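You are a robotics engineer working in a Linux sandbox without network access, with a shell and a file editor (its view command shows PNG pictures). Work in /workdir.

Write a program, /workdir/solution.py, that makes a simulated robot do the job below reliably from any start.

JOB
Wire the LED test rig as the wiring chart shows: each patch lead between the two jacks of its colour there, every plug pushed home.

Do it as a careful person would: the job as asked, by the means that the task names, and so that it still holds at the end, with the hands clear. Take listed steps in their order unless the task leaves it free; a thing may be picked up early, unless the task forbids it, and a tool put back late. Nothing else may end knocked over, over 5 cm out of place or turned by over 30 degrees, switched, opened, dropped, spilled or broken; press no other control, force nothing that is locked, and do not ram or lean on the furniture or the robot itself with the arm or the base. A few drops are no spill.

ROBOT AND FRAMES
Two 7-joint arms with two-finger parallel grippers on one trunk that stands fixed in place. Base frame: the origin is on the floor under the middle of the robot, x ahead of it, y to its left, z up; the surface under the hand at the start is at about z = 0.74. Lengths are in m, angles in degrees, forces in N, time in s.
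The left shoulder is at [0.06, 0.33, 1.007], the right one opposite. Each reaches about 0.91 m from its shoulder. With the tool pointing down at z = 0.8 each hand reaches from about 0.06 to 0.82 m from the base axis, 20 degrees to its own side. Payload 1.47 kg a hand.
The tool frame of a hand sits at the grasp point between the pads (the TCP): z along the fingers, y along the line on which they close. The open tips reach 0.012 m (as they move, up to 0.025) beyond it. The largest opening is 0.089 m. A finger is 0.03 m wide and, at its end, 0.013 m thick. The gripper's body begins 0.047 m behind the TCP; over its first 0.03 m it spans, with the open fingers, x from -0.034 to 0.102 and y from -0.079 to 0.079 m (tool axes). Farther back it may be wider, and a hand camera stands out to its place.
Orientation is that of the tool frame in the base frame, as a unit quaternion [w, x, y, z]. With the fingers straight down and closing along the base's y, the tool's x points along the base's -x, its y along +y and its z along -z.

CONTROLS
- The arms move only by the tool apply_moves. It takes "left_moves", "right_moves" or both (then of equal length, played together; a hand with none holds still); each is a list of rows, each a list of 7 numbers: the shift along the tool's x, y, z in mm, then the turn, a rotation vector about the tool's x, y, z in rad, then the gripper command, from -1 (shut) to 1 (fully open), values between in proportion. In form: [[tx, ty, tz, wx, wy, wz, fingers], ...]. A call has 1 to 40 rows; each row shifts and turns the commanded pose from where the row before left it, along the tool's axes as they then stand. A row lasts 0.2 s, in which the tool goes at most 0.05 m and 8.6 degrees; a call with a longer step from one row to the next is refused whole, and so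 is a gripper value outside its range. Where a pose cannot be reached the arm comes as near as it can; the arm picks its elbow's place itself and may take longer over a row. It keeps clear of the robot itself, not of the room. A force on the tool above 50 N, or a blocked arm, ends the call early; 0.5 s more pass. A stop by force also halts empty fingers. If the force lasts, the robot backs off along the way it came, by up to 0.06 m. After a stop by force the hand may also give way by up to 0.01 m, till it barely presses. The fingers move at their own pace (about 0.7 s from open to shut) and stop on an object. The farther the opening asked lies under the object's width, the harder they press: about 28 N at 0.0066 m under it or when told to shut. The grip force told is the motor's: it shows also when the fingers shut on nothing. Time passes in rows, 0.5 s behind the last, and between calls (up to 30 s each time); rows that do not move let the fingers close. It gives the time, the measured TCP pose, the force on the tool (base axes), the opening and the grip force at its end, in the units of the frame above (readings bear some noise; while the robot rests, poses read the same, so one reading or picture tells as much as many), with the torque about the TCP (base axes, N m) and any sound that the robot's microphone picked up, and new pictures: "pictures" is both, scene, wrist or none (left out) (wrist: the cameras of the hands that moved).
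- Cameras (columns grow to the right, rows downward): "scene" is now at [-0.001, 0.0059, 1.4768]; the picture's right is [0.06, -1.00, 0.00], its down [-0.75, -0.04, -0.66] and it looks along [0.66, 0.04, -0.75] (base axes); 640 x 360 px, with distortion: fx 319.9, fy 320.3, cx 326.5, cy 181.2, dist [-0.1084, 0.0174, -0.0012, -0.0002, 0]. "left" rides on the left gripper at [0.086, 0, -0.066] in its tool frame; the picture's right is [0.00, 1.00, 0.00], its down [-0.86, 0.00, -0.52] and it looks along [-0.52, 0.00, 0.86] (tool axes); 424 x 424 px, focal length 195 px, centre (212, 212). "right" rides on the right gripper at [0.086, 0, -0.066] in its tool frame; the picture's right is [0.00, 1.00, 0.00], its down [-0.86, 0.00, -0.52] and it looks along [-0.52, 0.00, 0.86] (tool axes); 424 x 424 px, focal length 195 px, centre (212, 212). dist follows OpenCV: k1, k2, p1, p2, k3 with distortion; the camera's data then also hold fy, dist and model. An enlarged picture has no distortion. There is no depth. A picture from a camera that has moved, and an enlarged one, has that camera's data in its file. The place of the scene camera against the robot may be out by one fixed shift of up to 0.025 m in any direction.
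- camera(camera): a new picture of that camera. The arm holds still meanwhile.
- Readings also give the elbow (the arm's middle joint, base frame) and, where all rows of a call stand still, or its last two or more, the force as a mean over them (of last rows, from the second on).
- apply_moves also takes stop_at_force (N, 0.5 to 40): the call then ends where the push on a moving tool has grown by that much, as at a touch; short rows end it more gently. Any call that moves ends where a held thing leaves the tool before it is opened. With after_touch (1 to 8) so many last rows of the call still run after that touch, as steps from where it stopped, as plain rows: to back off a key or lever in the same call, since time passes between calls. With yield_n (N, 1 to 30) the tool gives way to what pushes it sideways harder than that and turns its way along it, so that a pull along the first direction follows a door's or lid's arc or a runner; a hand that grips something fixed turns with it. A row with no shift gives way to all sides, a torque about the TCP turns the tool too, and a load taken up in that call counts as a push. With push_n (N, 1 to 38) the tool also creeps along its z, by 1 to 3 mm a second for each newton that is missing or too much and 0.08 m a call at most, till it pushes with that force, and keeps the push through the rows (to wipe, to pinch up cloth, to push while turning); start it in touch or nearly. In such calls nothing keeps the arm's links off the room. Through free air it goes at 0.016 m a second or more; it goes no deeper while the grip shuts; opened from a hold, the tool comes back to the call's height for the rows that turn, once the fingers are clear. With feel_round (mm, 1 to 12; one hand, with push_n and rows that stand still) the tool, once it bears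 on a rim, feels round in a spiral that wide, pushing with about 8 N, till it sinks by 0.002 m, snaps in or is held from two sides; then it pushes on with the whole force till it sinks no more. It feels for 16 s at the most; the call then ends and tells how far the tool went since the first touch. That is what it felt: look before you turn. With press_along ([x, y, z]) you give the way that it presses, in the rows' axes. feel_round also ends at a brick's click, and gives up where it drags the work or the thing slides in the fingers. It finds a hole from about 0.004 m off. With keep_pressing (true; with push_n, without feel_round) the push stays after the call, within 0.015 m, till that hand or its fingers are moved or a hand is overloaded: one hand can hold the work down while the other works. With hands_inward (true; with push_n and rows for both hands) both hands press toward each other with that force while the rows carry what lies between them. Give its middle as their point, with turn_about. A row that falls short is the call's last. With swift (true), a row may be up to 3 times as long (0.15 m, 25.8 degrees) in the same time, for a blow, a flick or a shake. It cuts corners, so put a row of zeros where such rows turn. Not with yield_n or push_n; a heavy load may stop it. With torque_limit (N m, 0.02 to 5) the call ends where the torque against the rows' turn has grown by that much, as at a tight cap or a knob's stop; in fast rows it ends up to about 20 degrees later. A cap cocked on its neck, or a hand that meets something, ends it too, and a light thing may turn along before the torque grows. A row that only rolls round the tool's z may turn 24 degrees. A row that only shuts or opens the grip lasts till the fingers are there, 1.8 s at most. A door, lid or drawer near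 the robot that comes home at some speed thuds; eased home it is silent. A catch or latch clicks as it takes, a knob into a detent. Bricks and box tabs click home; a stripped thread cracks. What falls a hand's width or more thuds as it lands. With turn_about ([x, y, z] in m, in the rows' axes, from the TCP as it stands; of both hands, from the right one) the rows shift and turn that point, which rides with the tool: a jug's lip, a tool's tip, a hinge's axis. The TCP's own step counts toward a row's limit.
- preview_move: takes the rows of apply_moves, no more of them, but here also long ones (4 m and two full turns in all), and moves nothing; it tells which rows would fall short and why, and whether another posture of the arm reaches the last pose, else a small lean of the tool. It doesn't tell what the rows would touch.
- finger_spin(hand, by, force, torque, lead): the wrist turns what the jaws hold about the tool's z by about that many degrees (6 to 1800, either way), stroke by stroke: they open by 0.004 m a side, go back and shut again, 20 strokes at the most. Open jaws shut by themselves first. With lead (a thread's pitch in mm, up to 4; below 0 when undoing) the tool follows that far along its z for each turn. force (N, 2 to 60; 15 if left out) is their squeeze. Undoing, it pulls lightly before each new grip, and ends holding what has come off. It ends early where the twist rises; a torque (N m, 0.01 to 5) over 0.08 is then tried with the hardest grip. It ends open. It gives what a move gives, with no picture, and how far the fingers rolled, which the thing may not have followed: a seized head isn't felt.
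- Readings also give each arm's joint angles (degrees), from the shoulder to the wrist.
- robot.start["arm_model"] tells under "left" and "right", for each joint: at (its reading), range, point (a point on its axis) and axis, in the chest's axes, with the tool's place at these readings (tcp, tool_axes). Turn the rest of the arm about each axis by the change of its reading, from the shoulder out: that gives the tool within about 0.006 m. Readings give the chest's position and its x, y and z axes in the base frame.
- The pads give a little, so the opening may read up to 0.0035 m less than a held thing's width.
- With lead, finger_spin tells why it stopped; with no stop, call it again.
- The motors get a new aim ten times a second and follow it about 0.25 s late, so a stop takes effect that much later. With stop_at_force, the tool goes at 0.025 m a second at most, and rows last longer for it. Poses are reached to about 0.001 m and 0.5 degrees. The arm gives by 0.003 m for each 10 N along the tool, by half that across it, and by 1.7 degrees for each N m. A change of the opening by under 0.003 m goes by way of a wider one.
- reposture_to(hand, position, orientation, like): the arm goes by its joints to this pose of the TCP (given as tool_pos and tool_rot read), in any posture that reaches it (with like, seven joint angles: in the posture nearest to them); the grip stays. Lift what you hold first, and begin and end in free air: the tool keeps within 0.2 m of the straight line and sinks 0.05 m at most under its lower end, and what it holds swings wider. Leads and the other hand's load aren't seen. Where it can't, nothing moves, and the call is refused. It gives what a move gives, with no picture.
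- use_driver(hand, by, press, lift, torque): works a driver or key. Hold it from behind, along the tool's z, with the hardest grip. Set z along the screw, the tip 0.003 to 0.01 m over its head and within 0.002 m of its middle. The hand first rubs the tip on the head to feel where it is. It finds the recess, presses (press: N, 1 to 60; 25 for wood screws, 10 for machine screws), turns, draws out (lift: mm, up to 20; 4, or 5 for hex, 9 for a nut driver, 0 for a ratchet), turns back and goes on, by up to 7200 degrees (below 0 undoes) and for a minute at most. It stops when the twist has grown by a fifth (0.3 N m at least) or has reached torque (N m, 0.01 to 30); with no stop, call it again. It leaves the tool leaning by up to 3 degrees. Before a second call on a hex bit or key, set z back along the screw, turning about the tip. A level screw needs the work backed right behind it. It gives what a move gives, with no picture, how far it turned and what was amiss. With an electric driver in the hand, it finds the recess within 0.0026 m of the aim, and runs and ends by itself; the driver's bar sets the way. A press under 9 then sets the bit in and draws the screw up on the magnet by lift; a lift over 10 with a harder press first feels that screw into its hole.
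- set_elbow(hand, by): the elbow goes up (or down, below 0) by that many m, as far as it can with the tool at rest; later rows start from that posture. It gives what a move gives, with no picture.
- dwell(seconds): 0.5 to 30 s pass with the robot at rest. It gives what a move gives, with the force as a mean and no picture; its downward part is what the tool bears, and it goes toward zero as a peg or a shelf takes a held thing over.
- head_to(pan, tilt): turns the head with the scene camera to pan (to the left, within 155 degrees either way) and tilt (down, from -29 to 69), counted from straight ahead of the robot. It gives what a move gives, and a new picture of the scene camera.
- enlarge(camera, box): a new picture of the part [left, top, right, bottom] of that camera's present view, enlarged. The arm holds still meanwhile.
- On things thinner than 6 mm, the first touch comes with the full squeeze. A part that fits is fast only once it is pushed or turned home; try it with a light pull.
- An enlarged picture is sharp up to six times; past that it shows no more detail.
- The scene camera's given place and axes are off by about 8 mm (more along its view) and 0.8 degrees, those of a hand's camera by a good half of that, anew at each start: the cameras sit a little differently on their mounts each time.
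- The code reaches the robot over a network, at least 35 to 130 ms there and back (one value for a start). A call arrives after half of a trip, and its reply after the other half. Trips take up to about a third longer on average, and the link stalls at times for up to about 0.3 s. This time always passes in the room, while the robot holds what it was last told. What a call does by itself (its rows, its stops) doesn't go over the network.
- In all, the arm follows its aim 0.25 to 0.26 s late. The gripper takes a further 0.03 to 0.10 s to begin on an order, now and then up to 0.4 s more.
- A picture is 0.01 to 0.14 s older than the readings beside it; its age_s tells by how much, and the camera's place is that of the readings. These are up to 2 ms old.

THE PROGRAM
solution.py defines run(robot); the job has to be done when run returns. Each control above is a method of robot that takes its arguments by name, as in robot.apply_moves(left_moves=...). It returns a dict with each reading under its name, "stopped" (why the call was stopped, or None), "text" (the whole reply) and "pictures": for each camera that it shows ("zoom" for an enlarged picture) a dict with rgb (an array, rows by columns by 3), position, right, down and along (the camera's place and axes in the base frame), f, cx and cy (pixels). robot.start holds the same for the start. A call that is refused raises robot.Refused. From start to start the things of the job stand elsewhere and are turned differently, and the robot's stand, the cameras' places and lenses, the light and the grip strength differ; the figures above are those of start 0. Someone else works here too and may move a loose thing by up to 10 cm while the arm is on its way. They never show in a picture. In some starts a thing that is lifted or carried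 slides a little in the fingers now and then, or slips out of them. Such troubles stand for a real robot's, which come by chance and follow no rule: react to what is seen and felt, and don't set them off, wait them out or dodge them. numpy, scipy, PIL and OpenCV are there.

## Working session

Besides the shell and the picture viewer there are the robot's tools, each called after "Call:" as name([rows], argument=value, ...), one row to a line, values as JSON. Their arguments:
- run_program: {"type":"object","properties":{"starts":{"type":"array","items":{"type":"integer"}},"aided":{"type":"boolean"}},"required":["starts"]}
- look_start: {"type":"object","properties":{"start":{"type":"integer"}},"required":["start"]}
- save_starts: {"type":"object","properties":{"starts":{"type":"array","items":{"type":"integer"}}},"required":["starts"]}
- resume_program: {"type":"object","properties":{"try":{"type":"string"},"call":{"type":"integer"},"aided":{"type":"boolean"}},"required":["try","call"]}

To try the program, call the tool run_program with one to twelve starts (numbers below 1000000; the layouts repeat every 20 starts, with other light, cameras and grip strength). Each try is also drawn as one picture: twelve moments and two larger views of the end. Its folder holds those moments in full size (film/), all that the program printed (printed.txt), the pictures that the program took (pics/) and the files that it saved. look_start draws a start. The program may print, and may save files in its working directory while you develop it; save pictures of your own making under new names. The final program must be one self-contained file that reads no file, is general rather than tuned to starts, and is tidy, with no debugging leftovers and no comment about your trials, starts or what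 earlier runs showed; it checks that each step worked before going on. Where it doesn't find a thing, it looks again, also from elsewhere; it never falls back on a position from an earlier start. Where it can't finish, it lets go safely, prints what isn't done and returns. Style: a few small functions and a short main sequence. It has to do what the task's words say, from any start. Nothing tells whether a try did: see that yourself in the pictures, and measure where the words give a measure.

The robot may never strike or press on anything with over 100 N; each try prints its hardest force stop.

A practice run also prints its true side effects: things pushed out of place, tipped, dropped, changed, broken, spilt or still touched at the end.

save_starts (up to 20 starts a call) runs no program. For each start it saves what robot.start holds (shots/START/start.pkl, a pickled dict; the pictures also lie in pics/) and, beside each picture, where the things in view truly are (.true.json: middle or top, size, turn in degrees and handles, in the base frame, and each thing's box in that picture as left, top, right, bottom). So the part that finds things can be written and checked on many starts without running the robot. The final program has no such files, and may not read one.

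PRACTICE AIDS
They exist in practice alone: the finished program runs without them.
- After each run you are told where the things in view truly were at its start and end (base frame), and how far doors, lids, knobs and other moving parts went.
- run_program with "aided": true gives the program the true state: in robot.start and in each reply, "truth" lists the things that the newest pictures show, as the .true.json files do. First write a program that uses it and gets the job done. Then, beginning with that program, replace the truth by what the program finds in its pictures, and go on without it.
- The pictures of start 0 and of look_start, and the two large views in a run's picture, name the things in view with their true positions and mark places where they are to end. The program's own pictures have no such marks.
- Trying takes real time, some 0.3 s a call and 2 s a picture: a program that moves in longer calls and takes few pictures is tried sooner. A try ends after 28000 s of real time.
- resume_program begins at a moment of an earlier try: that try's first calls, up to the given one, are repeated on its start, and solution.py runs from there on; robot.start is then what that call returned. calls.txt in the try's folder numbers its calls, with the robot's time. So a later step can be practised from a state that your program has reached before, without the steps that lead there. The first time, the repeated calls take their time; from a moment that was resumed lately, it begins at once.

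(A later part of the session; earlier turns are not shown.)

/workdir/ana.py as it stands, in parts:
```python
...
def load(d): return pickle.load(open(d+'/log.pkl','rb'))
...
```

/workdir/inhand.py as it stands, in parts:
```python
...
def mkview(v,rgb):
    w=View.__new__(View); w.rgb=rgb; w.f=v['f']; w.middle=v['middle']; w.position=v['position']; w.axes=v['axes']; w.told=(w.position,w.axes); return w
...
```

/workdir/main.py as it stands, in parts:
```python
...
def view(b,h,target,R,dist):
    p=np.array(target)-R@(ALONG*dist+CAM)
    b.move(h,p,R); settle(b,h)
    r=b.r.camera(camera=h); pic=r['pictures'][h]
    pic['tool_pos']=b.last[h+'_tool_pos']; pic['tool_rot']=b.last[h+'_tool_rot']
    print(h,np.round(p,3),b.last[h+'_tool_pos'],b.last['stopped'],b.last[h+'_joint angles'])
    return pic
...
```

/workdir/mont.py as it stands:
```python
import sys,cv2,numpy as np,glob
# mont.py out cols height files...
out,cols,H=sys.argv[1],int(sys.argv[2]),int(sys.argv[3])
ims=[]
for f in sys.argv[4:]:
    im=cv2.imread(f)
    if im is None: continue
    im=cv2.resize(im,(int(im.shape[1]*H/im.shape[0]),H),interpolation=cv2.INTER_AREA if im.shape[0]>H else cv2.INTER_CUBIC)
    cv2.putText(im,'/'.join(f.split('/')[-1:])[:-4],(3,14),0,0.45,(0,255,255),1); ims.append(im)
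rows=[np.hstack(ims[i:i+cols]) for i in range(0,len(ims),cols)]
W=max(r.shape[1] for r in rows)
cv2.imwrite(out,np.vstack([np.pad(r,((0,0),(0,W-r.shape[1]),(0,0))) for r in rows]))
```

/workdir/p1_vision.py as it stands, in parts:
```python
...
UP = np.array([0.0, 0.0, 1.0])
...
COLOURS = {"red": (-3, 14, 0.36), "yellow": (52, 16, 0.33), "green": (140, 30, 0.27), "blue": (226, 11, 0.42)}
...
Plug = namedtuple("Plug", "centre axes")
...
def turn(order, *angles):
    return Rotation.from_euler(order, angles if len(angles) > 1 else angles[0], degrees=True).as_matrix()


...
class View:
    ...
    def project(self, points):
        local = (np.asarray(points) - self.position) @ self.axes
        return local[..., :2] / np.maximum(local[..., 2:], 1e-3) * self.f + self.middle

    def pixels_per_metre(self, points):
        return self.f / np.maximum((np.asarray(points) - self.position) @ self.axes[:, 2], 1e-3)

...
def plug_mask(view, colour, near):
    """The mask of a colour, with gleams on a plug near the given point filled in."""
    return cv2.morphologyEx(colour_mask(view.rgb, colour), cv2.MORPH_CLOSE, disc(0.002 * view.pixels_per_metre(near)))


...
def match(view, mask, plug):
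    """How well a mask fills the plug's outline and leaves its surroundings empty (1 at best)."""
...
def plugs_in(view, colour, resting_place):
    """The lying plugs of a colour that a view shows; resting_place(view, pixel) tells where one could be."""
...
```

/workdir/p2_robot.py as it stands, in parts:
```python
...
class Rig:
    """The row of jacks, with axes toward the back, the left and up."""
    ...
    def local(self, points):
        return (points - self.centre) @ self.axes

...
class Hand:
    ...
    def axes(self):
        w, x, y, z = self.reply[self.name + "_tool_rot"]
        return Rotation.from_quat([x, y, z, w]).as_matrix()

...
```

Call:
resume_program(try="011_start8", call=75, aided=true)

```text
start 8: the program ran to its end; ended at 207 s after 24 calls; force stops 0; side effects: rig green lead b is still touched; picture: runs/013_start8/film.png
truly, at the start (base frame, m): red patch lead middle [0.54, -0.101, 0.743]; red banana plug middle [0.537, 0.091, 0.746], turned -80.0 degrees; red banana plug middle [0.542, -0.294, 0.746], turned -78.0 degrees; yellow patch lead middle [0.44, -0.088, 0.743]; yellow banana plug middle [0.432, 0.104, 0.746], turned -104.0 degrees; yellow banana plug middle [0.449, -0.28, 0.746], turned -77.0 degrees; green patch lead middle [0.585, -0.085, 0.743]; green banana plug middle [0.577, 0.107, 0.746], turned -74.0 degrees; green banana plug middle [0.593, -0.277, 0.746], turned -70.0 degrees; blue patch lead middle [0.495, -0.044, 0.743]; blue banana plug middle [0.487, 0.148, 0.746], turned -107.0 degrees; blue banana plug middle [0.501, -0.237, 0.746], turned -75.0 degrees; smoothing capacitor middle [0.465, 0.226, 0.765], turned -90.0 degrees; heat sink middle [0.545, 0.23, 0.791], turned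 -90.0 degrees; smoothing capacitor middle [0.465, 0.28, 0.765], turned -90.0 degrees; yellow duster middle [0.399, -0.491, 0.761]
truly, at the end (base frame, m): red patch lead middle [0.54, -0.101, 0.743]; red banana plug middle [0.537, 0.091, 0.746], turned -80.0 degrees; red banana plug middle [0.542, -0.294, 0.746], turned -78.0 degrees; yellow patch lead middle [0.44, -0.088, 0.743]; yellow banana plug middle [0.432, 0.104, 0.746], turned -104.0 degrees; green patch lead middle [0.635, -0.143, 0.867]; green banana plug middle [0.646, -0.003, 0.795], turned -12.0 degrees; green banana plug middle [0.654, -0.286, 0.834], turned -179.0 degrees; blue patch lead middle [0.495, -0.044, 0.743]; blue banana plug middle [0.487, 0.148, 0.746], turned -107.0 degrees; blue banana plug middle [0.501, -0.237, 0.746], turned -75.0 degrees; blue screen cloth middle [0.619, -0.484, 0.75]; square rectifier middle [0.465, 0.334, 0.755], turned -90.0 degrees; smoothing capacitor middle [0.465, 0.28, 0.765], turned -90.0 degrees; cube relay middle [0.545, 0.334, 0.78], turned -90.0 degrees; wiring chart middle [0.848, -0.085, 0.873], turned -89.0 degrees
hover t126 [0.8 2.6 2.9] pitch 65.1 [-0.3, -1.1, 0.0] [0.645, -0.281, 0.818] 1 [-4. -0. 33.] False 
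touch t129 [ 2.   1.7 -4.7] pitch 66.0 [0.4, -2.2, 3.7] [0.646, -0.282, 0.81] 0 [-4.  0. 33.] False 
felt t132 [  1.2   1.3 -20.1] pitch 64.6 [0.2, -1.5, 0.9] [0.646, -0.283, 0.795] 1 [-4.  0. 33.] True  it sank and bears again, or is held from two side
hover t140 [3.7 0.4 3.3] pitch 65.6 [0.9, 0.1, -0.4] [0.649, -0.283, 0.818] 2 [-4. -0. 34.] False 
touch t143 [ 3.8  0.1 -3.1] pitch 65.8 [-0.2, 0.6, 0.1] [0.648, -0.284, 0.812] 2 [-4.  0. 33.] False : the force on the tool changed by as much as was 
felt t159 [  7.6  -1.8 -12.8] pitch 66.6 [0.2, -0.7, -0.1] [0.659, -0.285, 0.809] 30 [ 5. -0. 37.] False  it sank and bears again, or is held from two side
hover t166 [-2.5  0.5  3.5] pitch 65.2 [0.5, 0.1, 0.0] [0.649, -0.283, 0.825] 29 [ 5.  0. 37.] False 
touch t170 [-2. -1. -9.] pitch 65.2 [0.0, 0.9, -0.5] [0.65, -0.284, 0.812] 29 [ 5. -0. 37.] False 
felt t175 [ -3.3  -0.9 -20.2] pitch 69.1 [0.5, -0.6, -1.2] [0.648, -0.284, 0.805] 46 [ 9. -0. 37.] False  it sank and bears again, or is held from two side
hover t182 [ 1.2 -2.3  3.5] pitch 65.4 [-0.2, 1.1, -0.1] [0.655, -0.285, 0.828] 42 [ 9. -1. 37.] False 
touch t186 [ 2.4 -2.2 -8.2] pitch 65.7 [-0.1, -0.7, -0.1] [0.656, -0.286, 0.816] 42 [ 8.  0. 38.] False 
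felt t203 [  3.   -3.6 -20.8] pitch 66.6 [0.3, -2.4, 8.3] [0.657, -0.287, 0.805] 46 [10.  0. 38.] False
```

```bash
cd /workdir
F=""; for s in 1 2 4 8; do F="$F $(ls runs/011_start$s/pics/*zoom.png | tail -1)"; done; python3 mont.py viz/m.png 2 330 $F; python3 -c "
import cv2,sys
print([cv2.imread(f).shape for f in '$F'.split()])"
```

```text
[(358, 640, 3), (358, 640, 3), (358, 640, 3), (358, 640, 3)]
```

View /workdir/viz/m.png

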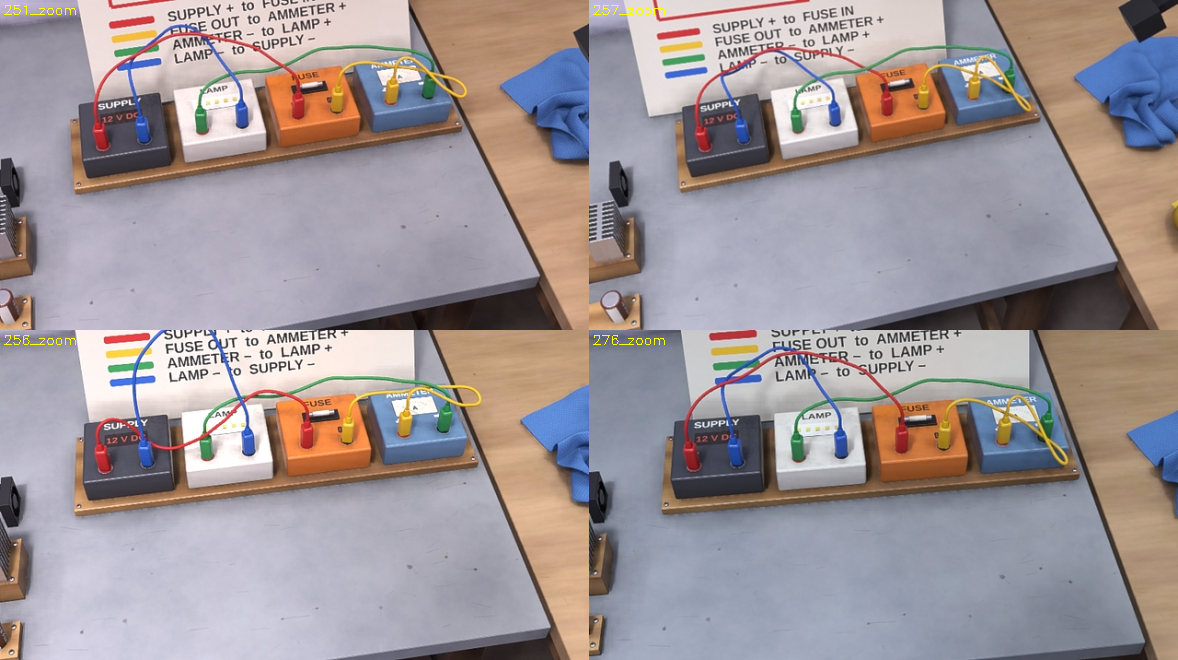

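```bash
cd /workdir && cat > scan_test.py <<'EOF'
from inhand import *
import time
np.set_printoptions(precision=3,suppress=True)
def scans(d):
    J=[]
    for e in load(d):
        if e[0]=='enlarge': last=e
        if e[0]=='note' and e[1]=='learned': J.append(e[2]['jacks'])
        if e[0]=='note' and e[1] in('scan',):
            yield mkview(e[2]['view']['view'],last[2]['pictures']['zoom']['rgb']),Rig(np.mean(J,0)),e[2]['home'],last[2].get('truth',[])
def cable_cover(view,mask,plug):
    ang=np.radians(np.arange(0,360,4))
    out=[]
    for r in (0.026,0.034):
        ring=plug.centre+r*np.stack([np.cos(ang),np.sin(ang),0*ang],1)@plug.axes.T
        px=view.project(ring).astype(np.float32)
        v=cv2.remap(mask,px[None,:,0],px[None,:,1],cv2.INTER_NEAREST)[0]
        out+=[round(float(v.mean()),2),int(v[np.cos(ang)<-0.7].sum())]
    return out
if __name__=='__main__':
  TP=[];t0=time.time();n=0
  for d in sys.argv[1:]:
    for k,(v,rig,home,truth) in enumerate(scans(d)):
        n+=1
        for colour in COLOURS:
            T=[np.array(t['centre']) for t in truth if t['name']==colour+' banana plug']
            T=[t for t in T if not(np.linalg.norm(rig.jacks-t,axis=1).min()<0.012)]
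            P=plugs_in(v,colour,rig.resting_place); mask=plug_mask(v,colour,rig.centre)
            for p in P:
                dist=[np.linalg.norm(p.centre+0.008*p.axes[:,0]-t) for t in T]
                if dist and min(dist)<0.012: TP.append([min(dist)*1000,match(v,mask,p),*cable_cover(v,mask,p)]); T.pop(int(np.argmin(dist)))
                elif min(np.linalg.norm(v.project(rig.jacks+0.016*UP)-v.project(p.centre),axis=1))/v.pixels_per_metre(p.centre)>0.008: print(d[-7:],k,'FP',colour,rig.local(p.centre),'%.2f'%match(v,mask,p),cable_cover(v,mask,p))
            for t in T: print(d[-7:],k,'MISS',colour,rig.local(t))
  print(len(TP),np.percentile(TP,[0,2,50,98,100],axis=0),(time.time()-t0)/n)
EOF
python3 scan_test.py runs/011_start* runs/009_start{7,19} | awk '{k=$1" "$3" "$4" "substr($5,1,5); if(!(k in s) || $3!="FP"){print}; s[k]++}' | head -50
```

```text
_start2 3 FP blue [ 0.003 -0.17  -0.041] 0.64 [0.19, 10, 0.1, 4]
_start2 4 FP green [ 0.086 -0.177  0.006] 0.74 [0.06, 2, 0.06, 3]
_start5 7 FP blue [ 0.022 -0.133  0.006] 0.64 [0.17, 6, 0.12, 7]
_start5 8 FP blue [-0.026 -0.204  0.006] 0.65 [0.08, 5, 0.21, 2]
_start8 0 FP blue [ 0.004 -0.211 -0.041] 0.67 [0.14, 1, 0.11, 0]
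start19 7 FP blue [ 0.003 -0.214 -0.041] 0.75 [0.03, 0, 0.13, 0]
296 [[0.331 0.857 0.02  2.    0.01  1.   ]
 [0.732 0.879 0.02  2.    0.01  1.   ]
 [1.372 0.953 0.03  3.    0.02  2.   ]
 [2.46  0.973 0.04  4.    0.03  3.   ]
 [2.597 0.977 0.06  5.    0.03  3.   ]] 1.3366677074721365
```

```bash
cd /workdir && cat > home_test.py <<'EOF'
from inhand import *
np.set_printoptions(precision=2,suppress=True,linewidth=200)
COL={0:'red',4:'red',5:'yellow',6:'yellow',2:'green',7:'green',1:'blue',3:'blue'}
R=[]
for d in sys.argv[1:]:
    J=[]
    for e in load(d):
        if e[0]=='enlarge': last=e
        if e[0]=='note' and e[1]=='learned': J.append(e[2]['jacks'])
        if e[0]=='note' and e[1] in('scan','end'):
            v=mkview(e[2]['view']['view'],last[2]['pictures']['zoom']['rgb']); rig=Rig(np.mean(J,0))
            for n in range(8):
                mask=plug_mask(v,COL[n],rig.centre)
                H=np.arange(-4,17,1)
                m=[match(v,mask,Plug(rig.jacks[n]+(0.016+h/1000)*UP,rig.axes@turn('y',90))) for h in H]
                R.append([n in e[2]['home'],n,H[np.argmax(m)],max(m),m[4],e[1]=='end'])
R=np.array(R,float)
for n in range(8):
    a=R[(R[:,0]==1)&(R[:,1]==n)]; b=R[(R[:,0]==0)&(R[:,1]==n)]
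    print(n,COL[n],len(a),'h',np.percentile(a[:,2],[0,10,50,90,100]),'best',np.percentile(a[:,3],[0,10,50]),'empty',np.percentile(b[:,3],[50,100]))
EOF
python3 home_test.py runs/011_start* runs/009_start{7,19}
```

```text
0 red 41 h [-4. -3. -2. -1.  1.] best [0.75 0.8  0.88] empty [0.33 0.38]
1 blue 25 h [-2. -2. -1.  0.  1.] best [0.86 0.89 0.92] empty [0.   0.22]
2 green 66 h [-2.   0.   0.   1.5  4. ] best [0.71 0.76 0.9 ] empty [0. 0.]
3 blue 33 h [-3.  -2.8 -1.  -1.   0. ] best [0.89 0.9  0.94] empty [0. 0.]
4 red 49 h [-3. -3. -2. -1. -1.] best [0.83 0.84 0.89] empty [0.32 0.36]
5 yellow 17 h [-1. -1.  0.  0.  2.] best [0.79 0.8  0.87] empty [0. 0.]
6 yellow 8 h [1. 1. 1. 1. 1.] best [0.84 0.84 0.87] empty [0.   0.11]
7 green 57 h [-3.  -2.  -1.   0.4 10. ] best [0.47 0.86 0.94] empty [0. 0.]
```

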